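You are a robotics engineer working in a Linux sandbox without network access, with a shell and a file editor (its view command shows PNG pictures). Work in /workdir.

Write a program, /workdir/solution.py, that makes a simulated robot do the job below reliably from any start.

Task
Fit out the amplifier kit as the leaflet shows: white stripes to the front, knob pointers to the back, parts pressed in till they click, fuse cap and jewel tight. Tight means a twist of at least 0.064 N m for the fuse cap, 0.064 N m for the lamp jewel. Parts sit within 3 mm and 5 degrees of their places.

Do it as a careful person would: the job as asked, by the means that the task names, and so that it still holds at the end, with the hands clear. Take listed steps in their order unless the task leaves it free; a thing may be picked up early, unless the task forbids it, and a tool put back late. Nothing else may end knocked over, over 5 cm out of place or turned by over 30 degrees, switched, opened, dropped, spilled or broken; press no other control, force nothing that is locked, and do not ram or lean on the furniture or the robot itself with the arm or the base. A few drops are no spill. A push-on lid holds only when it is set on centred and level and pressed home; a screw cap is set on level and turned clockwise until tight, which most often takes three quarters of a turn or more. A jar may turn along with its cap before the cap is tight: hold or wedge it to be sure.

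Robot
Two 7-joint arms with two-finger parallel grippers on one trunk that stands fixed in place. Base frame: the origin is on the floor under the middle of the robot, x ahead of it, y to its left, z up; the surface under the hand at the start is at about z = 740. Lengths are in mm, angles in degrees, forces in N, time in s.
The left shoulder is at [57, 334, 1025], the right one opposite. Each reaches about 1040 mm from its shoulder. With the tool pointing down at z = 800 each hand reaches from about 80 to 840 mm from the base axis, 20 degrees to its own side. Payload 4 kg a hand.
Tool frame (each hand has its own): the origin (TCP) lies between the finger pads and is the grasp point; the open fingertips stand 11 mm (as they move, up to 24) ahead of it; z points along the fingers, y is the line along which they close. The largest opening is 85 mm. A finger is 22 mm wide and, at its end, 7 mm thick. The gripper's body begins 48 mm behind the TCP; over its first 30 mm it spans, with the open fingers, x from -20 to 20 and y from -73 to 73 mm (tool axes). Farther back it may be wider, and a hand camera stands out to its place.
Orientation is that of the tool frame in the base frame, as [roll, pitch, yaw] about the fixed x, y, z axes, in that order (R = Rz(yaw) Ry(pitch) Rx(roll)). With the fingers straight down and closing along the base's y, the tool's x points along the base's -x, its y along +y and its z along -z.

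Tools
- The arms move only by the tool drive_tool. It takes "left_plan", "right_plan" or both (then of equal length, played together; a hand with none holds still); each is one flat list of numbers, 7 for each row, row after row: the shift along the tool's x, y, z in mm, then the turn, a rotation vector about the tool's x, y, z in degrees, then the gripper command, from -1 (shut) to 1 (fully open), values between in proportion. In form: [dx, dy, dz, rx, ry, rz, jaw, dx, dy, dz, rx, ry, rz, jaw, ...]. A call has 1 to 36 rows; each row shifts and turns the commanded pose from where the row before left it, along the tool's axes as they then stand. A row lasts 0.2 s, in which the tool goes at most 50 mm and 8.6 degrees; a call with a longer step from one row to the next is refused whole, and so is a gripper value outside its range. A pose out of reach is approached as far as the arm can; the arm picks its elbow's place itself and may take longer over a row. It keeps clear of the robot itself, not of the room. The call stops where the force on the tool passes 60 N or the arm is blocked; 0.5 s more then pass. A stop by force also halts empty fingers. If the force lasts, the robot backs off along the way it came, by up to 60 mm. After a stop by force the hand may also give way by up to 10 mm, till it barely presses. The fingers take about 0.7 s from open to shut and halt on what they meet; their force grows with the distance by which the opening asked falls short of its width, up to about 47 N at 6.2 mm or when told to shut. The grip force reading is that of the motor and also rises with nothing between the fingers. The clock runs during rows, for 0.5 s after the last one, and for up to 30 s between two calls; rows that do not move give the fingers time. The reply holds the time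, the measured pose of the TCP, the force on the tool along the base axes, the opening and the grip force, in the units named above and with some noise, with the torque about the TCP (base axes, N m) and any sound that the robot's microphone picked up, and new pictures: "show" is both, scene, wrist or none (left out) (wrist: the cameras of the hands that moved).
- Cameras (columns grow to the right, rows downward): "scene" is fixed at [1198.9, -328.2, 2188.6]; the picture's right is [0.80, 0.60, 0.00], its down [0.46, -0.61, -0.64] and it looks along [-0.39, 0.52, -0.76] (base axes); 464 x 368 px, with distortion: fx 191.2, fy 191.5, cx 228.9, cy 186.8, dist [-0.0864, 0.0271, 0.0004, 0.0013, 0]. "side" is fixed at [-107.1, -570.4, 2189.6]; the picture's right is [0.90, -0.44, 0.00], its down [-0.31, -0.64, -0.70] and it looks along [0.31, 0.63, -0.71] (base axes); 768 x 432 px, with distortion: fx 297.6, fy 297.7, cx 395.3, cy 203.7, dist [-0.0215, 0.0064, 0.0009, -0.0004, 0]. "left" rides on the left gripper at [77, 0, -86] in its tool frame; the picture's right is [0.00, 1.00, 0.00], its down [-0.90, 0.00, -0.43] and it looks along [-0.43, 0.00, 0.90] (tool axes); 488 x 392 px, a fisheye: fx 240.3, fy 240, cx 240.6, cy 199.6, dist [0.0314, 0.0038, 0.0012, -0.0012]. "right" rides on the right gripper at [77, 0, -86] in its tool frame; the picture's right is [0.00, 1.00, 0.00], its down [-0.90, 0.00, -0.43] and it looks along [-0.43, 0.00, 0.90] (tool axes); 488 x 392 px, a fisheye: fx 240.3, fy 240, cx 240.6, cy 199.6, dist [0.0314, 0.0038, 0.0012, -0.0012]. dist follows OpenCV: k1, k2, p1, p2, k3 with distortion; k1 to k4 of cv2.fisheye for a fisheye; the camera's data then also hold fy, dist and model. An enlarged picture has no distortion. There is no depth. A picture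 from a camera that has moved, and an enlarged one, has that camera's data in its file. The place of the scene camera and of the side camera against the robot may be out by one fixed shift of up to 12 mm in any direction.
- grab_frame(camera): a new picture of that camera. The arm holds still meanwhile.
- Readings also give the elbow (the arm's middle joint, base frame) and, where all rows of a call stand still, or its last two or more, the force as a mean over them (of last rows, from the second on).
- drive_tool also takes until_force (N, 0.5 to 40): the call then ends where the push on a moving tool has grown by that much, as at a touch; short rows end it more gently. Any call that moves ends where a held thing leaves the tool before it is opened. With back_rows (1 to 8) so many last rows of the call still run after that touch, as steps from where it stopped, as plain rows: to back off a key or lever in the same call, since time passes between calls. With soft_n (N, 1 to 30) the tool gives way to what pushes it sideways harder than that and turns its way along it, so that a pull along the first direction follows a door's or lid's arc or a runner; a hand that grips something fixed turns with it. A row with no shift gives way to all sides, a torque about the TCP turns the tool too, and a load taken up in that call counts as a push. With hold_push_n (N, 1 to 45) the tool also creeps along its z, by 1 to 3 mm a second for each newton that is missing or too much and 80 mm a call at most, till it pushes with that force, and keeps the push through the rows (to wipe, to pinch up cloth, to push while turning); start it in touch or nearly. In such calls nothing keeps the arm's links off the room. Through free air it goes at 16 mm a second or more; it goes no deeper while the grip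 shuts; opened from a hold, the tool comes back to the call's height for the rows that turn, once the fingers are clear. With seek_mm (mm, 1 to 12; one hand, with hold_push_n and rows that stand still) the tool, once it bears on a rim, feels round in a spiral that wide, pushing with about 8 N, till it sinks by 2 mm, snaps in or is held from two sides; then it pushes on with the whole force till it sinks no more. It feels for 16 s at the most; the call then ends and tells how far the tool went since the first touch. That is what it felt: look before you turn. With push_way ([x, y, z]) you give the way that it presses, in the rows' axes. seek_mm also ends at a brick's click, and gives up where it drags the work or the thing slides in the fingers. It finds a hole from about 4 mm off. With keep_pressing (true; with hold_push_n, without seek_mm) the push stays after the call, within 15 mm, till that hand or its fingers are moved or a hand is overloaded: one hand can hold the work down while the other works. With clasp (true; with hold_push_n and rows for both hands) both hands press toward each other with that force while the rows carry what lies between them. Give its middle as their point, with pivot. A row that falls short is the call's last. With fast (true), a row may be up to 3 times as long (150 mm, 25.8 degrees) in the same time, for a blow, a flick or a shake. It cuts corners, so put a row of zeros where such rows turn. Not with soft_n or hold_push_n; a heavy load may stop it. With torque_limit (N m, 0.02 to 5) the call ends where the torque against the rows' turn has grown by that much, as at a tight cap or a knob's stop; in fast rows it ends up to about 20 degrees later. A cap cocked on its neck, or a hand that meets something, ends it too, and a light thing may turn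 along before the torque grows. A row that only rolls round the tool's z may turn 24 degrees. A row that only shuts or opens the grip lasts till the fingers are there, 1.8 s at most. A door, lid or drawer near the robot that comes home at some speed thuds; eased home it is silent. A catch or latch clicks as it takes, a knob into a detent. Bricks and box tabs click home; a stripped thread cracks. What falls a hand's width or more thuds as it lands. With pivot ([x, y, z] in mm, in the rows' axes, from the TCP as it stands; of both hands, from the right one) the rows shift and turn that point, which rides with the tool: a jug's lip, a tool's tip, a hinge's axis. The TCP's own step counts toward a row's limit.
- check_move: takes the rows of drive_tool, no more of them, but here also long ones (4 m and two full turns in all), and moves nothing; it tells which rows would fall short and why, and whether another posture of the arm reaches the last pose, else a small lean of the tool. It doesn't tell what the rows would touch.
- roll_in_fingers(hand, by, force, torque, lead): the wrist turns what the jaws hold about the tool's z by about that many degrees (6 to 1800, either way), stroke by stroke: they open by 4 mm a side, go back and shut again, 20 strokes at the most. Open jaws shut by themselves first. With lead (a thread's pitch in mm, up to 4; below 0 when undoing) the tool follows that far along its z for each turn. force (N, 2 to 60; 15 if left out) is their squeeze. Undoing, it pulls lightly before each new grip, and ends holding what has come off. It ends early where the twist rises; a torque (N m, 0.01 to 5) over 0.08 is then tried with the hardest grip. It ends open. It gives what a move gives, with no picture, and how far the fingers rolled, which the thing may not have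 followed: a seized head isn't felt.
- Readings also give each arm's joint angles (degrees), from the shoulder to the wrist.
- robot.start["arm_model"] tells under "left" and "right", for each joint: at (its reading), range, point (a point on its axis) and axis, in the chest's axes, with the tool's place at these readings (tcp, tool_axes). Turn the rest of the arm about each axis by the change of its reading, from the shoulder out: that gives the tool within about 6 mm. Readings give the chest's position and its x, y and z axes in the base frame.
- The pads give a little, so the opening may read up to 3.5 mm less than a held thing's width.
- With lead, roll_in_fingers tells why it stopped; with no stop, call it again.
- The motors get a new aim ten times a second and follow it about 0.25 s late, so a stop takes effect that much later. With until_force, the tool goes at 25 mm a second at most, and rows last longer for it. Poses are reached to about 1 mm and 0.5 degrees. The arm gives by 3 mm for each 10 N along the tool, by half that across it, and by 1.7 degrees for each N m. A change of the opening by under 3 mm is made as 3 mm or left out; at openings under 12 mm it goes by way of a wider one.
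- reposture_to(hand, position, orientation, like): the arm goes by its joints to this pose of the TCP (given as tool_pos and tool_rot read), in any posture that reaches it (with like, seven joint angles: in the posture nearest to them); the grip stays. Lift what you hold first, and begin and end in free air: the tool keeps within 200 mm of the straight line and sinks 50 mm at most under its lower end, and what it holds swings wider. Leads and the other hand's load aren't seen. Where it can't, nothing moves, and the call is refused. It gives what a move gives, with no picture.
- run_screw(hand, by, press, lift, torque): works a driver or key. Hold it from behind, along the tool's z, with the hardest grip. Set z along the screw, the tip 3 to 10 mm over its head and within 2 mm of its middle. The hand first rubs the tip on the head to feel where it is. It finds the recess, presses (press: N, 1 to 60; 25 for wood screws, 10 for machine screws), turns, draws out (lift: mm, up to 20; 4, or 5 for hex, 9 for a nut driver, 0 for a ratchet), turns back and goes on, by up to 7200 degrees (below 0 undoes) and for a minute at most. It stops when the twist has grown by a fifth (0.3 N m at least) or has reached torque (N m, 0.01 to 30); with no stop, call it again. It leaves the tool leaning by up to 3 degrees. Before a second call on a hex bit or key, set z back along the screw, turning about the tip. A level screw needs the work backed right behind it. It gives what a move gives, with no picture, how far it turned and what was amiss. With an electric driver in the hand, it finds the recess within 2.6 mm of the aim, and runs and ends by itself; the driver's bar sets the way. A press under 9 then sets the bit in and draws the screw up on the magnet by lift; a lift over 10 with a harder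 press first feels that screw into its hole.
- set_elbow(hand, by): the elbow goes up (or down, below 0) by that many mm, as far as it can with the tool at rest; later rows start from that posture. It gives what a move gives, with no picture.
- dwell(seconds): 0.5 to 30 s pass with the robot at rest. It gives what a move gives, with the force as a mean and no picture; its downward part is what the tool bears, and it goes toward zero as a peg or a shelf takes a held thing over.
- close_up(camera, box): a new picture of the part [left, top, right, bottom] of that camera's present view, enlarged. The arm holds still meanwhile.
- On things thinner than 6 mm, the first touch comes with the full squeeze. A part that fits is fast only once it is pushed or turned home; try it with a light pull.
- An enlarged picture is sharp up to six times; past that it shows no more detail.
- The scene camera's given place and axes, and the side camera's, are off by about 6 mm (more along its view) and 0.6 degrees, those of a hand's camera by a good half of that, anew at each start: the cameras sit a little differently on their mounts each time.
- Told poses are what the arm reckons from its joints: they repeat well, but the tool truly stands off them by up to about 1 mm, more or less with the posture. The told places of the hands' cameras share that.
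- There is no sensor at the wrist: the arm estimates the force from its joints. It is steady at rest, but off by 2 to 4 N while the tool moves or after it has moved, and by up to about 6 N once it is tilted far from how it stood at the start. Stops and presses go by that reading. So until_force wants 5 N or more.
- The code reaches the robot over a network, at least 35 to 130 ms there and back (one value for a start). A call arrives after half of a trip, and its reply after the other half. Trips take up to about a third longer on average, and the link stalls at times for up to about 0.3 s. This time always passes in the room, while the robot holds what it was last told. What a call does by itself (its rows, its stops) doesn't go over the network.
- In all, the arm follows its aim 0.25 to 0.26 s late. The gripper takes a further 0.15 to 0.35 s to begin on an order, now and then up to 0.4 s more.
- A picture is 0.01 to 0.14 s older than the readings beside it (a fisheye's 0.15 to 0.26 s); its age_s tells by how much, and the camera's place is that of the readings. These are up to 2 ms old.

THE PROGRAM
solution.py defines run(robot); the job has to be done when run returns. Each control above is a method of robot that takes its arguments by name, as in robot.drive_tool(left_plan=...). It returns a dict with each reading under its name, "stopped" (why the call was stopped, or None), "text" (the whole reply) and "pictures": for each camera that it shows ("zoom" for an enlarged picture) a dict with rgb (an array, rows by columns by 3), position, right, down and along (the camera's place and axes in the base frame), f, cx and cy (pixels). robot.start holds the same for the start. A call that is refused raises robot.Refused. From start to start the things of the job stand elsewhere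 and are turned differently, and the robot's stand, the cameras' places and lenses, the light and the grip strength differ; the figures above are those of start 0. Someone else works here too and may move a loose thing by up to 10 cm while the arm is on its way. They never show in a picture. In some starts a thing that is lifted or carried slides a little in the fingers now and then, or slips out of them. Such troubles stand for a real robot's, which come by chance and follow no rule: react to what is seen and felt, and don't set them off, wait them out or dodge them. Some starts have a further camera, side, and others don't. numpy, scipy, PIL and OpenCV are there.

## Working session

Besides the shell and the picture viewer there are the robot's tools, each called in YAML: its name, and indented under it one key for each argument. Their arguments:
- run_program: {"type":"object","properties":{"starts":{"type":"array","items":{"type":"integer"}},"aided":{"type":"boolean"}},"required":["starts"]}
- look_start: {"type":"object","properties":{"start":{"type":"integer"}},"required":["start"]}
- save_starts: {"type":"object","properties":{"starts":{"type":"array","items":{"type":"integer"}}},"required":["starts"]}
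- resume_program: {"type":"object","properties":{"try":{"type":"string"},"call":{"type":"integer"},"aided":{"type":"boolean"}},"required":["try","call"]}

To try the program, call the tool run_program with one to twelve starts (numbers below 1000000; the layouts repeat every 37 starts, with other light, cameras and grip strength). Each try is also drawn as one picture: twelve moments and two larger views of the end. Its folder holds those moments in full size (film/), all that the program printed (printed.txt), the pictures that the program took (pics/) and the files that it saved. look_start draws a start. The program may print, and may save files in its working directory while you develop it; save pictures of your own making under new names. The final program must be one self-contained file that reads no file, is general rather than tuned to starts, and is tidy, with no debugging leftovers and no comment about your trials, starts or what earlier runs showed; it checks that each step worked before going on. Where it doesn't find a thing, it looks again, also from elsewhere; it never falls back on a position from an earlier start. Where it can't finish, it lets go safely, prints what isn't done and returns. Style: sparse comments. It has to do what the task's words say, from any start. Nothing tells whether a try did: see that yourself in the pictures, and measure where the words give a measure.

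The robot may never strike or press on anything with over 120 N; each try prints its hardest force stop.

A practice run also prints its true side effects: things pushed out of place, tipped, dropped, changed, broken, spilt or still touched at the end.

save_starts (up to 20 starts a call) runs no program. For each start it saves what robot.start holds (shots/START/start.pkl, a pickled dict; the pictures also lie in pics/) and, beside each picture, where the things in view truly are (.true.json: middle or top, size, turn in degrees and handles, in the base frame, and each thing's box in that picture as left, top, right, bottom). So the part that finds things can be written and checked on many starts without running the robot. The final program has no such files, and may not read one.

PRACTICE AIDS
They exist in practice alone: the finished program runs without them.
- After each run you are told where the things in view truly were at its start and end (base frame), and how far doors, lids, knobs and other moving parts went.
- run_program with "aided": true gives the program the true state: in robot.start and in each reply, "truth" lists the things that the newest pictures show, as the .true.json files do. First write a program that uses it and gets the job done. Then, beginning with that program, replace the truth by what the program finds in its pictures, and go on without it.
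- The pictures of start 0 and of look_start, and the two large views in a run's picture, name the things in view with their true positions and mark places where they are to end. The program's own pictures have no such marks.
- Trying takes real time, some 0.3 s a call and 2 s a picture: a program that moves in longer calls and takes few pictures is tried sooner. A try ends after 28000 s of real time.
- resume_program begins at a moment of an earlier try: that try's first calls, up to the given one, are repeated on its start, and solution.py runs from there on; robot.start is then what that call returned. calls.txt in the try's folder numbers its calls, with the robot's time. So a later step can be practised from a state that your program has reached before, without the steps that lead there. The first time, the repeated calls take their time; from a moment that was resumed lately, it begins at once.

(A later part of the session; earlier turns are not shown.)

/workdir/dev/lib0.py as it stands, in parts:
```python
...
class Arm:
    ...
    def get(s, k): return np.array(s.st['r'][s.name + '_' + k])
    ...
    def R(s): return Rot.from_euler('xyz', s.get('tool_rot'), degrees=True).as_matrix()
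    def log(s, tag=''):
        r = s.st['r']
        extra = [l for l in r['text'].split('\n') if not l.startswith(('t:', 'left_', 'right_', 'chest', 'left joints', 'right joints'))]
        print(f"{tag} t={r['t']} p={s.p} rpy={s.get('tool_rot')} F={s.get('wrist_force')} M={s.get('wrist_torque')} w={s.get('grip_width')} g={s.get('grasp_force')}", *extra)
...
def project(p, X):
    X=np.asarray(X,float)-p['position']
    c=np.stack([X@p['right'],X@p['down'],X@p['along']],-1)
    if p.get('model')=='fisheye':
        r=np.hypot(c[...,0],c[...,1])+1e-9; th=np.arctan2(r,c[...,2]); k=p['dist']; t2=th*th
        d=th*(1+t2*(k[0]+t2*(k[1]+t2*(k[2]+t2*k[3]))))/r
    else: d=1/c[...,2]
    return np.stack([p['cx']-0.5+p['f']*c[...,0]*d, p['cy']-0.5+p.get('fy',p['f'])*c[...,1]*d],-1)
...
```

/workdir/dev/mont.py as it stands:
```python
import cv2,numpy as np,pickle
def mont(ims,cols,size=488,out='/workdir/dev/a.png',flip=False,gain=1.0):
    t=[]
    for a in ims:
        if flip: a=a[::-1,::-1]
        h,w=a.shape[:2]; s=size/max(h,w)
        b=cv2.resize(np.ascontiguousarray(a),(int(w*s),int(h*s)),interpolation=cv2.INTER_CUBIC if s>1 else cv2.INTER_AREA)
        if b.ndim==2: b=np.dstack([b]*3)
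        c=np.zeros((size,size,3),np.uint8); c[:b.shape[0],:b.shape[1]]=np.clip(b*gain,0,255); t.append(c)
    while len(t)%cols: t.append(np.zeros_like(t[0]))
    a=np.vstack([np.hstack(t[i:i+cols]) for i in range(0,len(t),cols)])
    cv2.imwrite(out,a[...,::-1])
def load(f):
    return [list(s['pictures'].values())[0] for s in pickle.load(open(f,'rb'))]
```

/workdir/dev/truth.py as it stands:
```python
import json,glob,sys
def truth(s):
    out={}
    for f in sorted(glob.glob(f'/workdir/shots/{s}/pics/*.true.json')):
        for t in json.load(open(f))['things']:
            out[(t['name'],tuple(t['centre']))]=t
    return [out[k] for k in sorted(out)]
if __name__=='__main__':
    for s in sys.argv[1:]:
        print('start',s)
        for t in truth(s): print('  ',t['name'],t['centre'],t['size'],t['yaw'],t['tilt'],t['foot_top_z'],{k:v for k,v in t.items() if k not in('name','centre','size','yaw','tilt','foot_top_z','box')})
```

run_program:
  starts: [16]
  aided: true

```text
start 16: the program ran to its end; ended at 47 s after 20 calls; force stops 0; side effects: none; picture: runs/023_start16/film.png
truly, at the start (base frame, mm): amplifier chassis middle [546.0, -9.0, 799.0], turned -90.0 degrees; mains fuse middle [543.0, -290.0, 762.0], turned -90.0 degrees; output valve middle [661.0, 380.0, 795.0], turned -70.0 degrees; output valve middle [660.0, 248.0, 795.0], turned -125.0 degrees; rectifier valve middle [661.0, 314.0, 797.0], turned -40.0 degrees; plug-in capacitor middle [595.0, 380.0, 782.0], turned -105.0 degrees; plug-in capacitor middle [594.0, 248.0, 782.0], turned -60.0 degrees; preamp valve middle [595.0, 314.0, 781.0], turned -140.0 degrees; preamp valve middle [529.0, 381.0, 781.0], turned -80.0 degrees; preamp valve middle [529.0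, 315.0, 781.0], turned -50.0 degrees; preamp valve middle [528.0, 249.0, 781.0], turned -115.0 degrees; valve shield middle [675.0, -291.0, 786.0], turned -90.0 degrees; valve shield middle [675.0, -357.0, 786.0], turned -90.0 degrees; valve shield middle [674.0, -423.0, 786.0], turned -90.0 degrees; valve shield middle [608.0, -423.0, 786.0], turned -90.0 degrees; control knob middle [611.0, -287.0, 755.0], turned -65.0 degrees
truly, at the end (base frame, mm): amplifier chassis middle [546.0, -9.0, 799.0], turned -90.0 degrees; mains fuse middle [543.0, -290.0, 762.0], turned -90.0 degrees; output valve middle [661.0, 380.0, 795.0], turned -70.0 degrees; output valve middle [660.0, 248.0, 795.0], turned -125.0 degrees; rectifier valve middle [661.0, 314.0, 797.0], turned -40.0 degrees; plug-in capacitor middle [595.0, 380.0, 782.0], turned -105.0 degrees; plug-in capacitor middle [594.0, 248.0, 782.0], turned -60.0 degrees; preamp valve middle [595.0, 314.0, 781.0], turned -140.0 degrees; preamp valve middle [529.0, 381.0, 781.0], turned -80.0 degrees; preamp valve middle [529.0, 315.0, 781.0], turned -50.0 degrees; preamp valve middle [528.0, 249.0, 781.0], turned -115.0 degrees; valve shield middle [675.0, -291.0, 786.0], turned -90.0 degrees; valve shield middle [675.0, -357.0, 786.0], turned -90.0 degrees; valve shield middle [674.0, -423.0, 786.0], turned -90.0 degrees; valve shield middle [608.0, -423.0, 786.0], turned -90.0 degrees; control knob middle [611.0, -287.0, 755.0], turned -65.0 degrees
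0 degrees; another posture of the arm reaches the last pose)
{'stopped': None, 'every row is in reach': '', 'truth': [{'name': 'amplifier chassis', 'centre': [546.0, -9.0, 799.0], 'size': [400.0, 200.0, 118.0], 'yaw': -90.0, 'tilt': 0, 'foot_top_z': [740.0, 858.0]}, {'name': 'mains fuse', 'centre': [543.0, -290.0, 762.0], 'size': [6.0, 6.0, 32.0], 'yaw': -90.0, 'tilt': 0, 'foot_top_z': [746.0, 778.0]}, {'name': 'output valve', 'centre': [661.0, 380.0, 795.0], 'size': [37.0, 37.0, 98.0], 'yaw': -70.0, 'tilt': 0, 'foot_top_z': [745.0, 844.0]}, {'name': 'output valve', 'centre': [660.0, 248.0, 795.0], 'size': [37.0, 37.0, 98.0], 'yaw': -125.0, 'tilt': 0, 'foot_top_z': [745.0, 844.0]}, {'name': 'rectifier valve', 'centre': [661.0, 314.0, 797.0], 'size': [43.0, 43.0, 104.0], 'yaw': -40.0, 'tilt': 0, 'foot_top_z': [745.0, 849.0]}, {'name': 'plug-in capacitor', 'centre': [595.0, 380.0, 782.0], 'size': [33.0, 33.0, 74.0], 'yaw': -105.0, 'tilt': 0, 'foot_top_z': [745.0, 819.0]}, {'name': 'plug-in capacitor', 'centre': [594.0, 248.0, 782.0], 'size': [33.0, 33.0, 74.0], 'yaw': -60.0, 'tilt': 0, 'foot_top_z': [745.0, 819.0]}, {'name': 'preamp valve', 'centre': [595.0, 314.0, 781.0], 'size': [29.0, 29.0, 72.0], 'yaw': -140.0, 'tilt': 0, 'foot_top_z': [745.0, 817.0]}, {'name': 'preamp valve', 'centre': [529.0, 381.0, 781.0], 'size': [29.0, 29.0, 72.0], 'yaw': -80.0, 'tilt': 0, 'foot_top_z': [745.0, 817.0]}, {'name': 'preamp valve', 'centre': [529.0, 315.0, 781.0], 'size': [29.0, 29.0, 72.0], 'yaw': -50.0, 'tilt': 0, 'foot_top_z': [745.0, 817.0]}, {'name': 'preamp valve', 'centre': [528.0, 249.0, 781.0], 'size': [29.0, 29.0, 72.0], 'yaw': -115.0, 'tilt': 0, 'foot_top_z': [745.0, 817.0]}, {'name': 'valve shield', 'centre': [675.0, -291.0, 786.0], 'size': [37.0, 37.0, 80.0], 'yaw': -90.0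, 'tilt': 0, 'foot_top_z': [746.0, 826.0]}, {'name': 'valve shield', 'centre': [675.0, -357.0, 786.0], 'size': [37.0, 37.0, 80.0], 'yaw': -90.0, 'tilt': 0, 'foot_top_z': [746.0, 826.0]}, {'name': 'valve shield', 'centre': [674.0, -423.0, 786.0], 'size': [37.0, 37.0, 80.0], 'yaw': -90.0, 'tilt': 0, 'foot_top_z': [746.0, 826.0]}, {'name': 'valve shield', 'centre': [608.0, -423.0, 786.0], 'size': [37.0, 37.0, 80.0], 'yaw': -90.0, 'tilt': 0, 'foot_top_z': [746.0, 826.0]}, {'name': 'control knob', 'centre': [611.0, -287.0, 755.0], 'size': [26.0, 26.0, 18.0], 'yaw': -65.0, 'tilt': 0, 'foot_top_z': [746.0, 764.0]}], 'pictures': {}} every row is in reach
[-31.3  45.8 -65.5  58.9  41.   96.2 159.8]
```

```bash
cd /workdir; sed "s/'truth': \[.*\], 'pictures'//" runs/023_start16/printed.txt | cut -c1-700; cat > dev/t1.py <<'E'
import sys; sys.path.insert(0,'/workdir/dev')
from mont import *
from lib0 import project
S=pickle.load(open('runs/023_start16/saves.pkl','rb')); ims=[]
for i,s in enumerate(S):
    p=s['pictures']['zoom']; P,R=s['holder']; ax=R[:,1] if i<4 else R[:,0]; k=2.0 if i<5 else 1.0
    g=np.mgrid[0:480,0:480]; u=(g[1]-240)/k; z=(g[0]-400)/k
    X=P+u[...,None]*ax+z[...,None]*R[:,2]; uv=project(p,X).astype(np.float32)
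    o=np.clip(cv2.remap(p['rgb'],uv[...,0],uv[...,1],cv2.INTER_CUBIC)/255.,0,1)**0.55*255; o=o.astype(np.uint8)
    st=20 if i<5 else 40
    for v in range(-400,400,st):
        a=int(240+v*k); b=int(400+v*k)
        if 0<=a<480: o[::3,a]=(0,255,0); cv2.putText(o,str(v),(a-10,476),0,0.3,(255,255,0))
        if 0<=b<480: o[b,::3]=(0,255,0); cv2.putText(o,str(v),(0,b),0,0.3,(255,255,0))
    ims.append(o)
mont(ims,3,480)
E
python3 dev/t1.py
```

```text
{'stopped': None, 'every row is in reach': '', : {}} every row is in reach
{'stopped': None, 'left hand would fall short': 'row 1 (row 1: joint 7 at its end (1 is at the shoulder); short by 495.0 mm and 0.0 degrees; no clear posture reaches the last pose from here)', : {}} left hand would fall short: row 1 (row 1: joint 7 at its end (1 is at the shoulder); short by 495.0 mm and 0.0 degrees; no clear posture reaches the last pose from here)
{'stopped': None, 'left hand would fall short': 'row 1, 2 (row 1: joint 6, 7 at its end (1 is at the shoulder); short by 2.0 mm and 139.0 degrees; another posture of the arm reaches the last pose)', : {}} left hand would fall short: row 1, 2 (row 1: joint 6, 7 at its end (1 is at the shoulder); short by 2.0 mm and 139.0 degrees; another posture of the arm reaches the last pose)
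{'stopped': None, 'every row is in reach': '', : {}} every row is in reach
[-31.3  45.8 -65.5  58.9  41.   96.2 159.8]
```

View /workdir/dev/a.png

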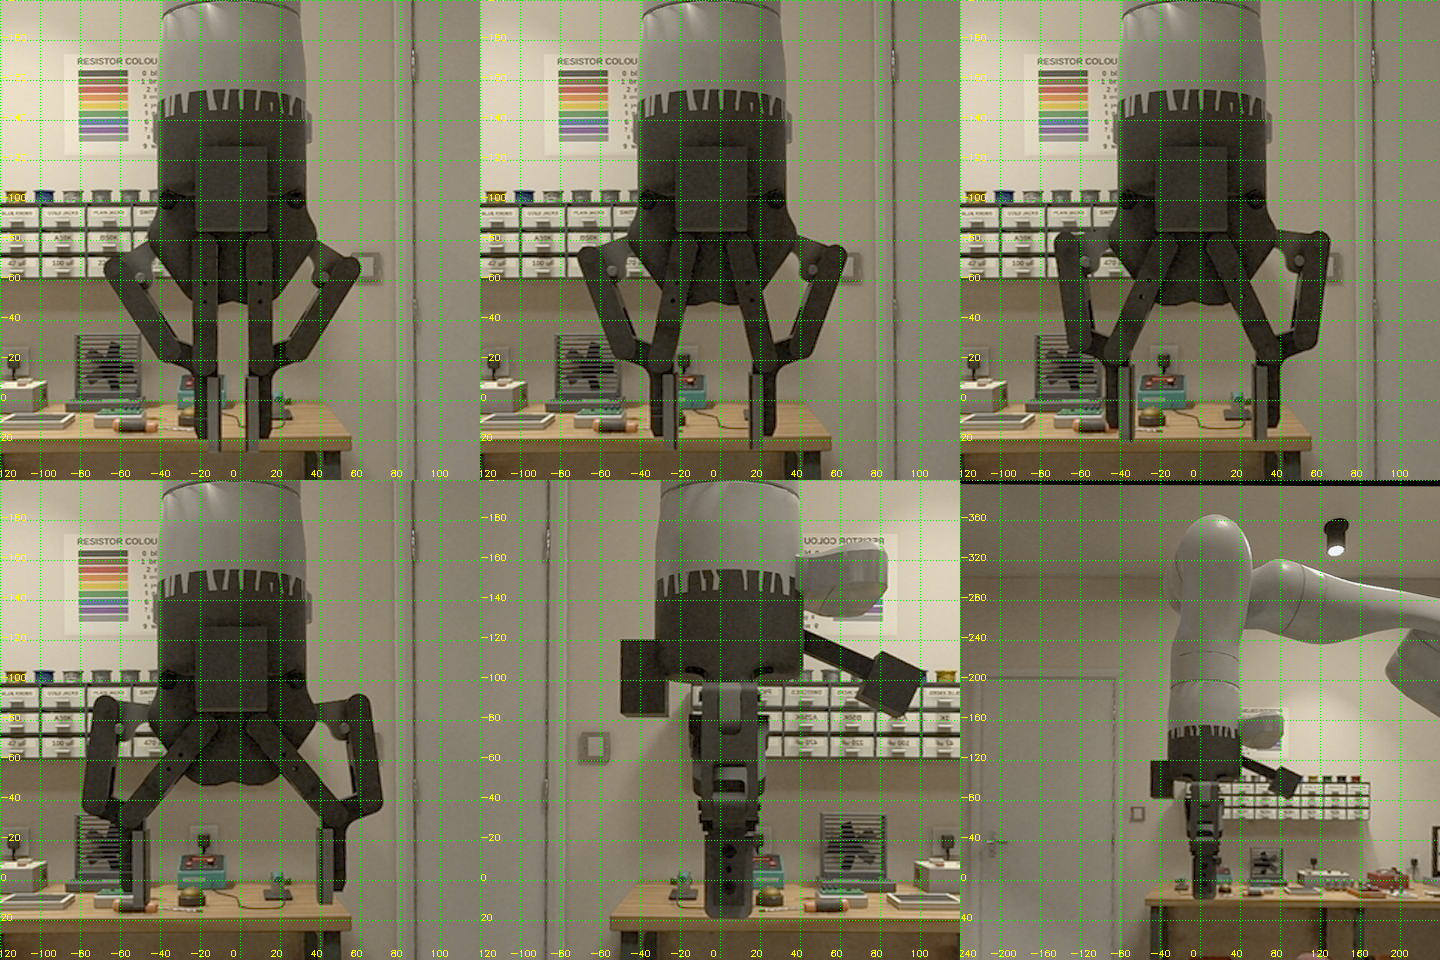

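```bash
cd /workdir
cat > dev/t1.py <<'E'
import sys; sys.path.insert(0,'/workdir/dev')
from mont import *
ims=[]
for n in (4,7):
    S=pickle.load(open(f'runs/006_start{n}/saves.pkl','rb'))
    if n==4:
        for i,s in enumerate(S[1:],1):
            k,p=list(s['pictures'].items())[0]; print(i,k,p['rgb'].shape,np.round(p['position']),round(p['f']), len(s.get('truth',[])))
    P=[list(s['pictures'].values())[0]['rgb'] for s in S]
    ims+=[P[i] for i in (2,4,6,8)]
mont(ims,4,380)
E
python3 dev/t1.py
```

```text
1 left (392, 488, 3) [ 562.  500. 1086.] 240 16
2 zoom (488, 488, 3) [ 562.  500. 1086.] 361 16
3 right (392, 488, 3) [ 562. -500. 1083.] 240 16
4 zoom (488, 488, 3) [ 562. -500. 1083.] 361 16
5 left (392, 488, 3) [ 564.  269. 1086.] 240 16
6 zoom (488, 488, 3) [ 564.  269. 1086.] 361 16
7 right (392, 488, 3) [ 563. -270. 1083.] 240 16
8 zoom (488, 488, 3) [ 563. -270. 1083.] 361 16
9 left (392, 488, 3) [ 544.   40. 1086.] 240 16
10 zoom (488, 488, 3) [ 544.   40. 1086.] 361 16
11 zoom (488, 488, 3) [ 523. -417.  984.] 449 16
12 right (392, 488, 3) [ 541.  -68. 1076.] 240 16
13 zoom (488, 488, 3) [ 541.  -68. 1076.] 361 16
14 zoom (488, 488, 3) [ 538.  265. 1016.] 361 16
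```

View /workdir/dev/a.png

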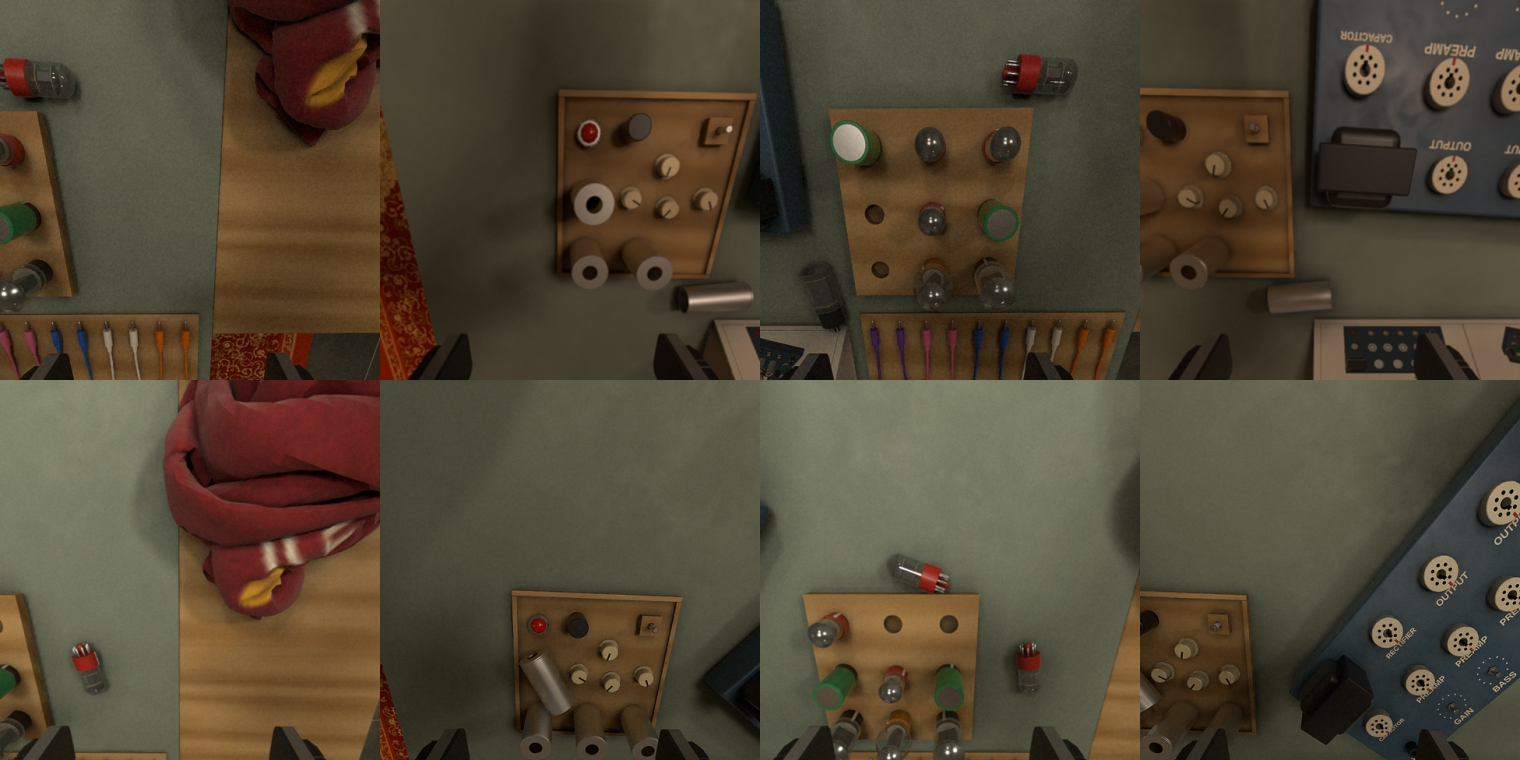

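```bash
cd /workdir; cat > dev/t1.py <<'E'
import sys; sys.path.insert(0,'/workdir/dev')
from mont import *
from lib0 import project
def crop(n,i,X,mm):
    S=pickle.load(open(f'runs/006_start{n}/saves.pkl','rb')); p=list(S[i]['pictures'].values())[0]
    u,v=project(p,X); k=mm/2*p['f']/np.linalg.norm(X-p['position'])
    M=np.array([[190/k,0,190-u*190/k],[0,190/k,190-v*190/k]]); o=cv2.warpAffine(p['rgb'],M,(380,380),flags=cv2.INTER_CUBIC)
    return np.clip(o*(200/np.percentile(o,99)),0,255).astype(np.uint8)
ims=[crop(0,2,np.array([620,490,770.]),190),crop(3,11,np.array([590,-450,750.]),260),crop(6,11,np.array([590,-450,750.]),260),crop(8,11,np.array([590,-450,750.]),260),
 crop(7,11,np.array([710,-520,750.]),260),crop(7,14,np.array([690,230,760.]),280),crop(6,14,np.array([590,230,760.]),360),crop(2,2,np.array([726,516,760.]),190)]
mont(ims,4,380)
E
python3 dev/t1.py
```

```text
(no output)
```

View /workdir/dev/a.png

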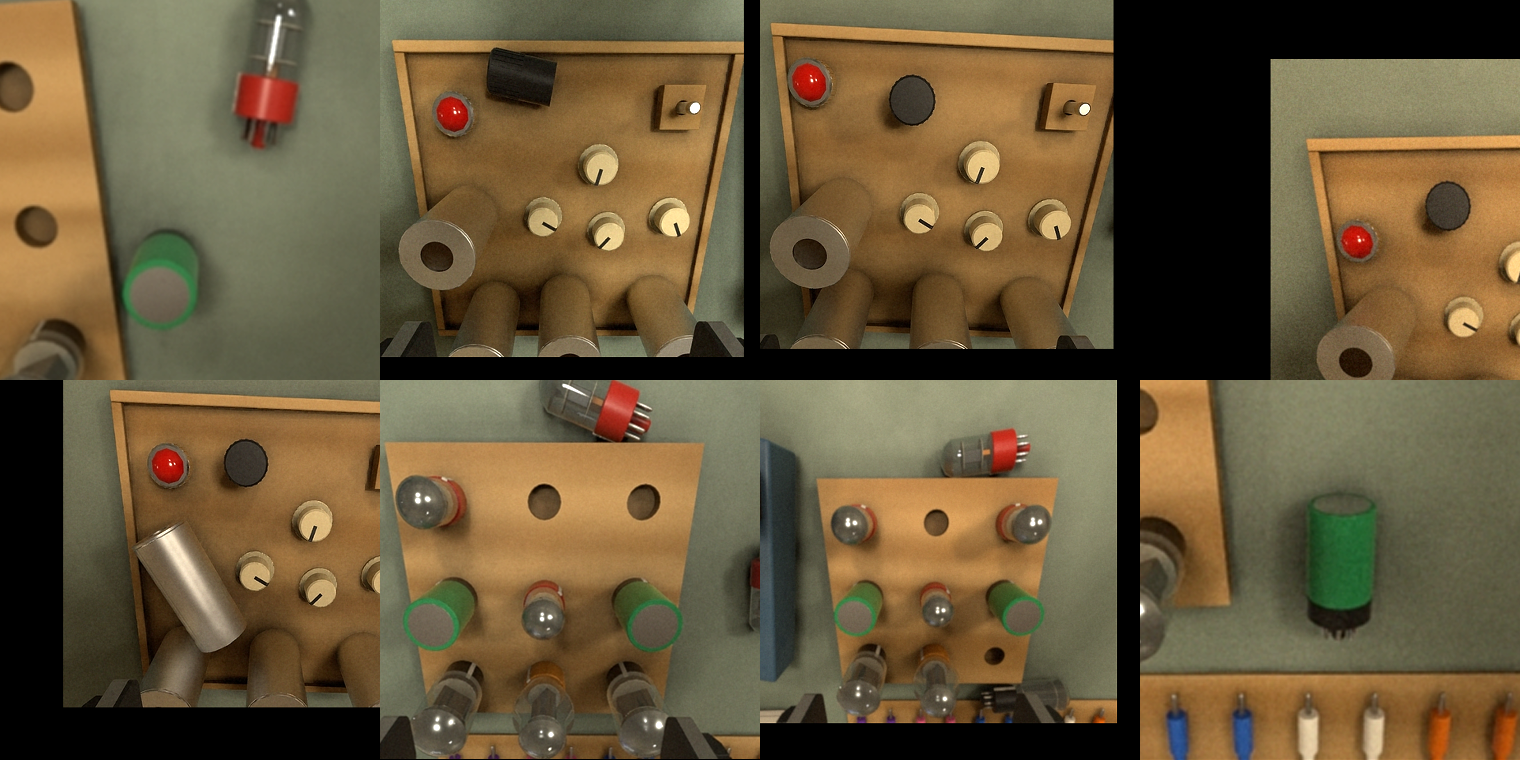

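```bash
cd /workdir; cat > dev/t1.py <<'E'
import sys; sys.path.insert(0,'/workdir/dev')
from mont import *
from lib0 import project
from truth import truth
np.set_printoptions(precision=2,suppress=True,linewidth=200)
from collections import defaultdict
D=defaultdict(list)
def lg(a): return np.log(a.astype(np.float32)+6)
for n in range(12):
    S=pickle.load(open(f'runs/006_start{n}/saves.pkl','rb')); T=truth(n); row=[]
    for i in (2,6,10,14,4,8,13,11):
        p=S[i]['pictures']['zoom']; L=lg(cv2.GaussianBlur(p['rgb'],(0,0),1.0)); uv=np.dstack([L[...,0]-L[...,1],L[...,2]-L[...,1]])
        u,v=uv[...,0].ravel(),uv[...,1].ravel(); m=(abs(u)<0.3)&(abs(v+0.2)<0.35)
        H,eu,ev=np.histogram2d(u[m],v[m],bins=[np.arange(-.3,.31,.02),np.arange(-.56,.16,.02)]); H=cv2.GaussianBlur(H,(0,0),1); a,b=np.unravel_index(H.argmax(),H.shape)
        ref=np.array([eu[a]+.01,ev[b]+.01]); mm=np.linalg.norm(uv-ref,axis=2)<0.05; br=np.median(L[...,1][mm]); row.append('%.2f %.2f %.1f/%.1f'%(*ref,br,np.median(L[...,1])))
        def add(k,X):
            x,y=project(p,X)
            if 3<x<484 and 3<y<400: x=int(x+.5);y=int(y+.5); D[k].append(np.r_[uv[y,x]-ref,L[y,x].max()-br])
        for t in T:
            if t['tilt']>3: continue
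            c=np.array(t['centre'],float); o=np.r_[c[:2],t['foot_top_z'][0]]; e=p['position']-c; ang=np.hypot(*e[:2])/e[2]; e[2]=0; e/=np.linalg.norm(e); s=np.cross([0,0,1],e); d=e*0.85+s*0.52
            nm=t['name']
            if 'knob' in nm: add('cream',o+[0,0,18]-3*np.array([np.cos(np.radians(t['yaw']+90)),np.sin(np.radians(t['yaw']+90)),0])); add('tray',o+e*18)
            if 'shield' in nm: add('shieldtop',o+[0,0,80]+13*s)
            if 'chassis' in nm: add('blue',c*[1,1,0]+[0,0,796]+ 30*np.array([np.cos(np.radians(t['yaw']+90)),np.sin(np.radians(t['yaw']+90)),0])+36*np.array([np.cos(np.radians(t['yaw'])),np.sin(np.radians(t['yaw'])),0]))
            if 'capac' in nm: add('captop',o+[0,0,74])
            if 'valve' in nm and 'shield' not in nm: add('dome',o+[0,0,t['size'][2]-2]+6*s)
            if ang>0.4:
                if 'preamp' in nm: add('red',o+[0,0,21]+14.5*d); add('block',o+[0,0,12]+24*s)
                if 'rect' in nm: add('orange',o+[0,0,21]+16*d)
                if 'output' in nm: add('black',o+[0,0,21]+16*d)
                if 'capac' in nm: add('green',o+[0,0,55]+16*d)
    print(n,' | '.join(row))
for k,v in D.items(): v=np.array(v); print(k,len(v),*[np.percentile(v[:,j],[15,50,85]) for j in range(3)])
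E
python3 dev/t1.py
```

```text
0 -0.01 -0.23 4.5/4.4 | -0.03 -0.21 4.5/4.4 | -0.03 -0.23 4.3/4.2 | -0.03 -0.23 4.4/4.3 | 0.01 -0.25 4.4/4.3 | 0.01 -0.25 4.4/4.3 | -0.01 -0.25 4.4/4.2 | 0.01 -0.25 4.4/4.2
1 -0.01 -0.21 4.6/4.6 | -0.03 -0.21 4.7/4.5 | -0.03 -0.21 4.6/4.3 | -0.01 -0.21 4.6/4.5 | 0.01 -0.25 4.5/4.4 | 0.01 -0.25 4.5/4.4 | 0.01 -0.25 4.5/4.4 | 0.01 -0.25 4.4/4.3
2 0.01 -0.25 4.4/4.3 | 0.01 -0.23 4.5/4.3 | -0.01 -0.23 4.4/4.2 | 0.01 -0.23 4.4/4.3 | -0.01 -0.23 4.6/4.5 | -0.01 -0.23 4.6/4.5 | -0.01 -0.23 4.6/4.5 | -0.01 -0.25 4.4/4.3
3 -0.03 -0.19 4.6/4.4 | -0.03 -0.19 4.5/4.4 | -0.03 -0.19 4.4/4.2 | -0.03 -0.19 4.5/4.3 | -0.03 -0.21 4.4/4.3 | -0.05 -0.21 4.4/4.3 | -0.05 -0.19 4.3/4.0 | -0.03 -0.21 4.1/4.0
4 -0.01 -0.21 4.5/4.3 | -0.01 -0.21 4.3/4.2 | -0.01 -0.21 4.4/4.3 | -0.01 -0.19 4.6/4.4 | 0.09 -0.27 4.2/4.1 | 0.09 -0.25 4.2/4.2 | -0.01 -0.01 4.0/4.0 | 0.09 -0.27 4.1/4.0
5 0.03 -0.25 4.4/4.3 | 0.03 -0.25 4.4/4.3 | 0.03 -0.25 4.3/4.2 | 0.03 -0.25 4.5/4.4 | 0.03 -0.25 4.4/4.3 | 0.03 -0.25 4.4/4.3 | 0.01 -0.25 4.4/4.3 | 0.03 -0.25 4.3/4.1
6 -0.01 -0.23 4.5/4.3 | -0.01 -0.23 4.6/4.4 | -0.01 -0.23 4.6/4.3 | -0.01 -0.23 4.5/4.3 | -0.01 -0.25 4.4/4.4 | -0.01 -0.25 4.3/4.2 | -0.01 -0.25 4.3/4.1 | -0.01 -0.25 4.4/4.2
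7 -0.03 -0.21 4.8/4.6 | -0.03 -0.21 4.8/4.7 | -0.03 -0.21 4.6/4.5 | -0.03 -0.21 4.7/4.6 | -0.01 -0.23 4.5/4.4 | -0.01 -0.23 4.5/4.3 | -0.01 -0.23 4.5/4.3 | 0.01 -0.23 4.3/4.2
8 -0.01 -0.23 4.6/4.4 | -0.03 -0.23 4.6/4.4 | -0.03 -0.23 4.4/4.3 | -0.01 -0.23 4.5/4.4 | 0.03 -0.27 4.3/4.2 | 0.03 -0.27 4.5/4.3 | 0.03 -0.27 4.6/4.4 | 0.03 -0.27 4.4/4.3
9 -0.01 -0.21 4.6/4.4 | -0.01 -0.21 4.5/4.4 | -0.01 -0.21 4.4/4.2 | -0.01 -0.21 4.6/4.4 | -0.01 -0.25 4.4/4.4 | -0.01 -0.23 4.5/4.3 | -0.01 -0.23 4.5/4.2 | -0.01 -0.23 4.5/4.3
10 -0.01 -0.25 4.5/4.4 | -0.01 -0.23 4.5/4.4 | -0.01 -0.25 4.5/4.3 | -0.01 -0.25 4.5/4.3 | -0.01 -0.23 4.6/4.4 | -0.01 -0.23 4.5/4.4 | -0.01 -0.23 4.5/4.4 | -0.01 -0.23 4.5/4.3
11 -0.05 -0.21 4.4/4.3 | -0.05 -0.21 4.5/4.4 | -0.05 -0.21 4.3/4.3 | -0.05 -0.21 4.5/4.3 | -0.01 -0.25 4.3/4.2 | -0.01 -0.23 4.4/4.4 | -0.01 -0.23 4.3/4.3 | -0.01 -0.25 4.3/4.2
black 53 [0.31 0.36 0.41] [-0.43 -0.35 -0.22] [-1.41 -0.7  -0.29]
captop 52 [0.1  0.13 0.15] [0.01 0.04 0.06] [-0.4  -0.21  0.  ]
red 40 [0.28 0.62 0.9 ] [-0.46 -0.33 -0.23] [-0.55 -0.12  0.08]
block 38 [0.29 0.32 0.34] [-0.36 -0.31 -0.28] [-0.27  0.09  0.32]
dome 105 [0.05 0.08 0.1 ] [-0.01  0.03  0.08] [-0.48 -0.35 -0.08]
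orange 29 [0.34 0.45 0.58] [-0.93 -0.61 -0.36] [-0.6  -0.44 -0.17]
green 44 [-0.42 -0.24 -0.04] [-0.51 -0.46 -0.41] [-0.81 -0.53 -0.24]
blue 28 [-0.16 -0.11 -0.06] [0.23 0.26 0.28] [-0.44 -0.25 -0.1 ]
cream 55 [0.15 0.16 0.17] [-0.16 -0.13 -0.12] [0.3  0.53 0.62]
tray 58 [0.27 0.29 0.31] [-0.34 -0.3  -0.26] [-0.13  0.19  0.29]
shieldtop 37 [0.09 0.11 0.16] [-0.04  0.03  0.08] [-0.12  0.09  0.26]
```

```bash
mkdir -p /workdir/src; cd /workdir/src; cat > a_base.py <<'E'
"""Fits out the amplifier kit: finds the parts with the hand cameras and seats them in the leaflet's order."""
from dataclasses import dataclass

import cv2
import numpy as np
from scipy.optimize import least_squares
from scipy.spatial.transform import Rotation

UP = np.array([0., 0., 1.])
TABLE, TRAY_FLOOR, TRAY_RIM, BLOCK_TOP, DECK, SOCKET_TOP = 740., 746., 756., 757.5, 796., 811.
SPIGOT = 12.


@dataclass
class Kind:
    """A part as a solid of revolution, with heights counted from its lower end."""
    walls: list         # (from height, radius, to height, radius, colour)
    face: tuple         # colour of the top, its dome's height and radius, radius of a ring on it
    grip: tuple         # height at which it is held, its width there, lowest height for a fingertip
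    rim: float          # height at which its lower end meets its place
    seat: float         # height of its lower end when home
    count: int = 1
    plug: bool = False
    keyed: bool = False

    @property
    def length(self):
        return self.walls[-1][2] + self.face[1]

    @property
    def radius(self):
        return max(max(w[1], w[3]) for w in self.walls)


KINDS = {
    'rectifier': Kind([(12, 16, 37.5, 16, 'orange'), (37.5, 14.5, 67, 21.5, 'glass'), (67, 21.5, 84, 14.5, 'glass'),
                       (84, 14.5, 94, 14.5, 'glass')], ('metal', 10, 14.5, 0), (68, 43, 40), 811, 797.8, 1, True, True),
    'output': Kind([(12, 16, 37.5, 16, 'black'), (37.5, 18.5, 89, 18.5, 'glass')],
                   ('metal', 9.5, 18.5, 0), (70, 37, 40), 811, 797.8, 2, True, True),
    'capacitor': Kind([(12, 16.5, 24, 16.5, 'black'), (24, 16.5, 74, 16.5, 'green')],
                      ('metal', 0, 0, 13), (55, 33, 26), 811, 797.8, 2, True, True),
    'preamp': Kind([(12, 14.5, 31.5, 14.5, 'red'), (31.5, 13.5, 63, 13.5, 'glass')],
                   ('metal', 9, 13.5, 0), (50, 27, 33), 811, 797.8, 4, True, True),
    'shield': Kind([(0, 18.5, 80, 18.5, None)], ('metal', 0, 0, 8), (64, 37, 30), 811, 796, 4),
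    'fuse': Kind([(0, 3.15, 6, 3.15, None), (6, 3, 26, 3, 'cream'), (26, 3.15, 32, 3.15, None)],
                 ('metal', 0, 0, 0), (27, 6.3, 17.5), 812, 796),
    'cap': Kind([(0, 11.5, 36, 11.5, 'black')], ('black', 0, 0, 0), (27, 23, 12), 812, 799),
    'jewel': Kind([(0, 12, 14, 12, None)], ('red', 6, 9.5, 0), (10, 24, 1.5), 803, 799),
    'knob': Kind([(0, 13, 3, 13, 'cream'), (3, 9.7, 18, 9.7, 'cream')], ('cream', 0, 0, 0), (13, 19.3, 3.8), 810, 798,
                 4, keyed=True),
}

# Places in the chassis frame (x along it, y to its back), grouped as the leaflet's steps.
STEPS = [
    [('rectifier', -72, 64), ('output', 0, 64), ('output', 72, 64)],
    [('capacitor', -160, -8), ('capacitor', 160, -8)],
    [('preamp', x, -4) for x in (-90, -30, 30, 90)],
    [('shield', x, -4) for x in (-90, -30, 30, 90)],
    [('fuse', -162, -70)],
    [('cap', -162, -70), ('jewel', 162, -70)],
    [('knob', x, -66) for x in (-90, -30, 30, 90)],
]
SOCKETS = np.array([place[1:] for step in STEPS[:3] for place in step], float)


def rot(axis, degrees):
    return Rotation.from_rotvec(np.multiply.outer(degrees, axis), degrees=True).as_matrix()


def unit(v):
    return v / (np.linalg.norm(v, axis=-1, keepdims=True) + 1e-9)


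def heading(degrees):
    a = np.radians(degrees)
    return np.stack([np.cos(a), np.sin(a), 0 * a], -1)


def bearing(v):
    return np.degrees(np.arctan2(v[..., 1], v[..., 0]))


def wrap(degrees):
    return (degrees + 180) % 360 - 180


def grid(*axes):
    return np.stack(np.meshgrid(*axes, indexing='ij'), -1).reshape(-1, len(axes)).astype(float)


def ramp(x, zero, one):
    return np.clip((x - zero) / (one - zero), 0, 1)
E
cat > b_vision.py <<'E'


# ---------------------------------------------------------------- pictures

BINS = 8
COLOURS = ['red', 'orange', 'green', 'black', 'cream', 'metal', 'wood']


class View:
    """An undistorted picture with its camera; `fix` corrects the camera's place on its mount."""

    def __init__(self, picture, fix=np.zeros(6)):
        self.picture, self.rgb, self.f = picture, picture['rgb'], picture['f']
        self.centre = np.array([picture['cx'], picture['cy']]) - 0.5
        self.cache = {}
        self.correct(fix)

    def correct(self, fix):
        u, _, v = np.linalg.svd(np.stack([self.picture[k] for k in ('right', 'down', 'along')], 1))
        self.eye = self.picture['position'] + u @ v @ fix[:3]
        self.axes = u @ v @ Rotation.from_rotvec(fix[3:], degrees=True).as_matrix()
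        return self

    def project(self, points):
        c = (points - self.eye) @ self.axes
        return self.centre + self.f * c[..., :2] / np.maximum(c[..., 2:], 1)

    def sees(self, points, border=0):
        uv = self.project(points)
        return ((uv >= border) & (uv <= np.array(self.rgb.shape[1::-1]) - 1 - border)).all(-1)

    def sample(self, points, image=None):
        uv = self.project(points).astype(np.float32)
        return cv2.remap(self.rgb if image is None else image, uv[..., 0], uv[..., 1], cv2.INTER_LINEAR)

    def plan(self, middle, half, step, yaw=0., image=None):
        """The picture as seen on the level plane through `middle`; columns run along x, rows along y."""
        g = np.arange(-half, half + step / 2, step)
        return self.sample(middle + g[None, :, None] * heading(yaw) + g[:, None, None] * heading(yaw + 90), image)

    def logs(self, blur):
        return np.log(cv2.GaussianBlur(self.rgb.astype(np.float32), (0, 0), blur) + 6)

    def colours(self):
        if 'colours' not in self.cache:
            logs = self.logs(1.0)
            u, v = logs[..., 0] - logs[..., 1], logs[..., 2] - logs[..., 1]
            light = logs.max(-1) - np.percentile(logs[..., 1], 65)

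            def near(u0, v0, du, dv):
                return ramp(np.hypot((u - u0) / du, (v - v0) / dv), 1.6, 0.8)
            self.cache['colours'] = dict(
                red=ramp(u, 0.5, 0.75) * ramp(v, -0.85, -0.65),
                orange=ramp(u, 0.3, 0.42) * ramp(v, -0.65, -0.85),
                green=ramp(u, -0.1, -0.25) * ramp(v, -0.3, -0.45),
                black=ramp(light, -0.3, -0.7) * ramp(np.hypot(u - 0.08, v + 0.15), 0.4, 0.25),
                cream=near(0.15, -0.36, 0.12, 0.14) * ramp(light, -0.5, 0.1),
                metal=near(0.08, -0.17, 0.14, 0.14) * ramp(light, -1.1, -0.7),
                wood=near(0.33, -0.58, 0.15, 0.2))
        return self.cache['colours']

    def evidence(self, spread):
        """Maps of edges by direction, each widened to about `spread` pixels, then maps of colours."""
        spread = max(1, round(spread))
        if spread not in self.cache:
            if 'edges' not in self.cache:
                self.cache['edges'] = thin_edges(self.logs(1.1))
            strength, angle = self.cache['edges']
            disc = cv2.getStructuringElement(cv2.MORPH_ELLIPSE, (2 * spread + 1,) * 2)
            maps = []
            for b in range(BINS):
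                edge = strength * ramp(np.cos(2 * angle - 2 * np.pi * b / BINS), 0.45, 0.87)
                maps.append(cv2.GaussianBlur(cv2.dilate(edge, disc), (0, 0), 0.3 + 0.45 * spread))
            maps = (255 * np.array(maps + [self.colours()[c] for c in COLOURS])).astype(np.uint8)
            maps[:, [0, -1]] = maps[:, :, [0, -1]] = 0
            self.cache[spread] = maps
        return self.cache[spread]


def thin_edges(logs):
    gx, gy = cv2.Sobel(logs, -1, 1, 0, scale=1 / 8), cv2.Sobel(logs, -1, 0, 1, scale=1 / 8)
    xx, yy, xy = (gx * gx).sum(-1), (gy * gy).sum(-1), (gx * gy).sum(-1)
    angle = 0.5 * np.arctan2(2 * xy, xx - yy)
    size = np.sqrt(0.5 * (xx + yy + np.hypot(xx - yy, 2 * xy)))
    y, x = np.indices(size.shape, np.float32)
    crest = np.ones(size.shape, bool)
    for s in (-1, 1):
        crest &= size >= cv2.remap(size, x + s * np.cos(angle), y + s * np.sin(angle), cv2.INTER_LINEAR)
    noise = max(np.percentile(size, 25), 0.002)
    return crest * ramp(size, 2.5 * noise, 2.5 * noise + 0.04) ** 0.7, angle


# ---------------------------------------------------------------- outlines of the parts

def marks_of(kind):
    """Rows of (height, radius, angle, slope, role, length, map): role 0 flank, 1 ring, 2 dome, 3 colour."""
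    rows, rings = [], {}
    for z0, r0, z1, r1, colour in kind.walls:
        trust = 0.5 if colour == 'glass' else 1
        n = int(np.clip((z1 - z0) / 5, 1, 8))
        for t in (np.arange(n) + 0.5) / n:
            rows += [(z0 + t * (z1 - z0), r0 + t * (r1 - r0), s, (r1 - r0) / (z1 - z0), 0, trust * (z1 - z0) / n, 0)
                     for s in (-1, 1)]
        if colour != 'glass':
            rings.update({(z0, round(r0)): r0, (z1, round(r1)): r1})
        if colour in COLOURS:
            rows += [(z0 + t * (z1 - z0), r0, a, 0, 3, (z1 - z0) * r0 / 3, BINS + COLOURS.index(colour))
                     for t in (0.25, 0.75) for a in (-0.7, 0.3, 0.7)]
    colour, height, radius, ring = kind.face
    top, wide = kind.walls[-1][2:4]
    if height:
        rings[top, round(radius)] = radius
        rows += [(top, radius, a, 0, 2, radius * np.pi / 7, 0) for a in np.arange(14) * np.pi / 7]
    if ring:
        rings[top, round(ring)] = ring
    for (z, _), r in rings.items():
        rows += [(z, r, a, 0, 1, r * np.pi / 8, 0) for a in np.arange(16) * np.pi / 8]
    r = 0.5 * (ring + wide) if 0 < ring < wide / 2 else 0.5 * (radius or wide)
    rows += [(top + 0.85 * height, r, a, np.inf, 3, wide ** 2 / (16 if colour == 'metal' else 4),
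              BINS + COLOURS.index(colour)) for a in (0.4, 2, 3.5, 5.1)]
    return np.array(rows).T


MARKS = {name: marks_of(kind) for name, kind in KINDS.items()}


def outline(name, view, foot, axis):
    """For each pose, the part's marks in space with their evidence maps and weights."""
    kind = KINDS[name]
    z, r, angle, slope, role, length, layer = MARKS[name]
    on_top = np.isinf(slope)
    slope = np.where(on_top, 0, slope)
    high = ((view.eye - foot) * axis).sum(-1, keepdims=True)
    out = view.eye - foot - high * axis
    far = np.linalg.norm(out, axis=-1, keepdims=True) + 1e-6
    frame = np.stack([out / far, np.cross(axis, out / far), axis], 1)

    graze = (r + slope * (high - z)) / far
    phi = np.where(role == 0, angle * np.arccos(np.clip(graze, -1, 1)), angle)
    shown = (role != 0) | (abs(graze) < 1)
    c, s, one = np.cos(phi), np.sin(phi), np.ones_like(phi)
    point = np.stack([r * c, r * s, z * one], -1)
    along = np.where((role == 0)[:, None], np.stack([slope * c, slope * s, one], -1), np.stack([-s, c, 0 * one], -1))
    solids = [(w[0], w[2], min(w[1], w[3]) * (0.75 if w[4] == 'glass' else 1)) for w in kind.walls]
    if kind.face[1]:
        dome, (_, height, radius, _) = role == 2, kind.face
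        top = kind.walls[-1][2]
        lean = np.arctan2(far, (high - top) * radius / height)
        c, s = c[:, dome], s[:, dome]
        point[:, dome] = np.stack([radius * c * np.cos(lean), radius * s, top - height * c * np.sin(lean)], -1)
        along[:, dome] = unit(np.stack([-radius * s * np.cos(lean), radius * c, height * s * np.sin(lean)], -1))
        shown[:, dome] = c < 0
        solids.append((top, top + 0.55 * height, 0.9 * radius))

    ray = np.stack([far, 0 * far, high], -1) - point
    nearest = -(point[..., :2] * ray[..., :2]).sum(-1) / ((ray[..., :2] ** 2).sum(-1) + 1e-9)
    rise = np.where(abs(ray[..., 2]) < 1e-3, 1e-3, ray[..., 2])
    for z0, z1, radius in solids:
        a, b = (z0 + 0.3 - point[..., 2]) / rise, (z1 - 0.3 - point[..., 2]) / rise
        a, b = np.maximum(np.minimum(a, b), 0), np.maximum(a, b)
        t = np.clip(nearest, a, b)
        shown &= (b <= a) | (np.hypot(*(point[..., i] + t * ray[..., i] for i in (0, 1))) > radius - 0.3)

    ray = unit(ray)
    facing = np.where(on_top, ray[..., 2], (ray[..., :2] * unit(point[..., :2])).sum(-1))
    weight = shown * length * np.where(role == 3, np.maximum(facing, 0), np.linalg.norm(np.cross(along, ray), axis=-1))
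    point = foot[:, None] + point @ frame
    d = view.project(point + along @ frame) - view.project(point)
    bins = np.round(np.arctan2(d[..., 0], -d[..., 1]) * BINS / np.pi).astype(int) % BINS
    for share, chosen in ((0.7, role < 3), (0.3, role == 3)):
        weight[:, chosen] *= share / (weight[:, chosen].sum(1, keepdims=True) + 1e-6)
    return point, np.where(role == 3, layer.astype(int), bins), weight


def agreement(view, marks, shifts, spread):
    """How well the picture bears out each outline at each shift, from 0 to 1."""
    point, layer, weight = marks
    maps = view.evidence(spread * view.f / np.linalg.norm(point[0, 0] - view.eye))
    _, rows, columns = maps.shape
    a, b = ((point - view.eye) @ view.axes).astype(np.float32), (shifts @ view.axes).astype(np.float32)
    x, y, depth = (a[:, None, :, i] + b[None, :, None, i] for i in range(3))
    scale = np.float32(view.f) / np.maximum(depth, 1)
    x = np.clip(x * scale + np.float32(view.centre[0] + 0.5), 0, columns - 1).astype(np.int32)
    y = np.clip(y * scale + np.float32(view.centre[1] + 0.5), 0, rows - 1).astype(np.int32)
    seen = maps.ravel()[(layer * rows * columns).astype(np.int32)[:, None] + y * columns + x]
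    return (seen @ weight.astype(np.float32)[..., None])[..., 0] / 255
E
cd ..; cat > dev/build.sh <<'E'
#!/bin/bash
cd /workdir; cat src/[a-y]_*.py > dev/main.py
if [ "$1" == "final" ]; then cp dev/main.py solution.py; else cat dev/main.py ${1:+dev/$1} > solution.py; fi
E
chmod +x dev/build.sh; cat src/[a-y]_*.py > dev/main.py
cat > dev/draw.py <<'E'
import numpy as np, cv2
from main import *
def draw(view, items, scale=1, gain=None):
    im=view.rgb.astype(float); im=np.clip(im*(gain or 215/np.percentile(im,99)),0,255).astype(np.uint8)
    im=cv2.resize(im,None,fx=scale,fy=scale,interpolation=cv2.INTER_CUBIC)
    for it in items:
        name,foot,axis=it[:3]
        P,l,w=outline(name,view,np.array([foot],float),np.array([axis],float)); uv=(view.project(P[0])+0.5)*scale-0.5
        for (x,y),b,ww in zip(uv,l[0],w[0]):
            if ww<=1e-4: continue
            if b<BINS:
                a=b*np.pi/BINS; d=np.array([-np.sin(a),np.cos(a)])*2.5
                cv2.line(im,tuple(((np.r_[x,y]-d)*16).astype(int).tolist()),tuple(((np.r_[x,y]+d)*16).astype(int).tolist()),(0,255,255),1,cv2.LINE_AA,4)
            else: cv2.circle(im,(int(x),int(y)),1,(255,0,255),-1)
        if len(it)>3:
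            x,y=(view.project(np.array(foot,float))+0.5)*scale; cv2.putText(im,it[3],(int(x)-20,int(y)-8),0,0.4,(255,255,0),1,cv2.LINE_AA)
    return im
E
cat > dev/t1.py <<'E'
import sys; sys.path.insert(0,'/workdir/dev')
from mont import *
from draw import *
S=pickle.load(open('runs/009_start30/saves.pkl','rb'))
names=['output','rectifier','capacitor','preamp','shield','knob','fuse','cap','jewel']; ims=[]
for i,n in enumerate(names):
    s=S[3*i]; v=View(s['pictures']['zoom']); h=s['hand']; p=np.array(s['reading'][h+'_tool_pos']); z=745.4 if KINDS[n].plug else 746
    foot=np.array([[p[0],p[1],z]]); best=np.zeros(3)
    for st,sp,zz in ((1.5,1.5,[-4,0,4]),(0.4,0.4,[-2,-1,0,1,2]),(0.1,0.1,[-.5,0,.5])):
        sh=best+grid(np.arange(-5,6)*st,np.arange(-5,6)*st,zz); sc=agreement(v,outline(n,v,foot,UP[None]),sh,sp)[0]; best=sh[sc.argmax()]
    print(n,best,sc.max()); ims.append(draw(v,[(n,foot[0]+best,UP)]))
mont(ims,3,488)
E
python3 dev/t1.py
```

```text
output [ 1.5 -1.5 -1. ] 0.56365454
rectifier [ 2.2  0.5 -0.5] 0.7056034
capacitor [ 1.9 -2.1 -2. ] 0.62733173
preamp [ 3.3 -0.4 -2.5] 0.71563715
shield [ 0.7  1.  -3. ] 0.80729306
knob [ 3.6  1.2 -6.5] 0.6018892
fuse [ 6.1  1.3 -6.5] 0.44998425
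cap [ 1.9  0.9 -5.5] 0.55729383
jewel [ 4.3  0.9 -6.5] 0.6189548
```

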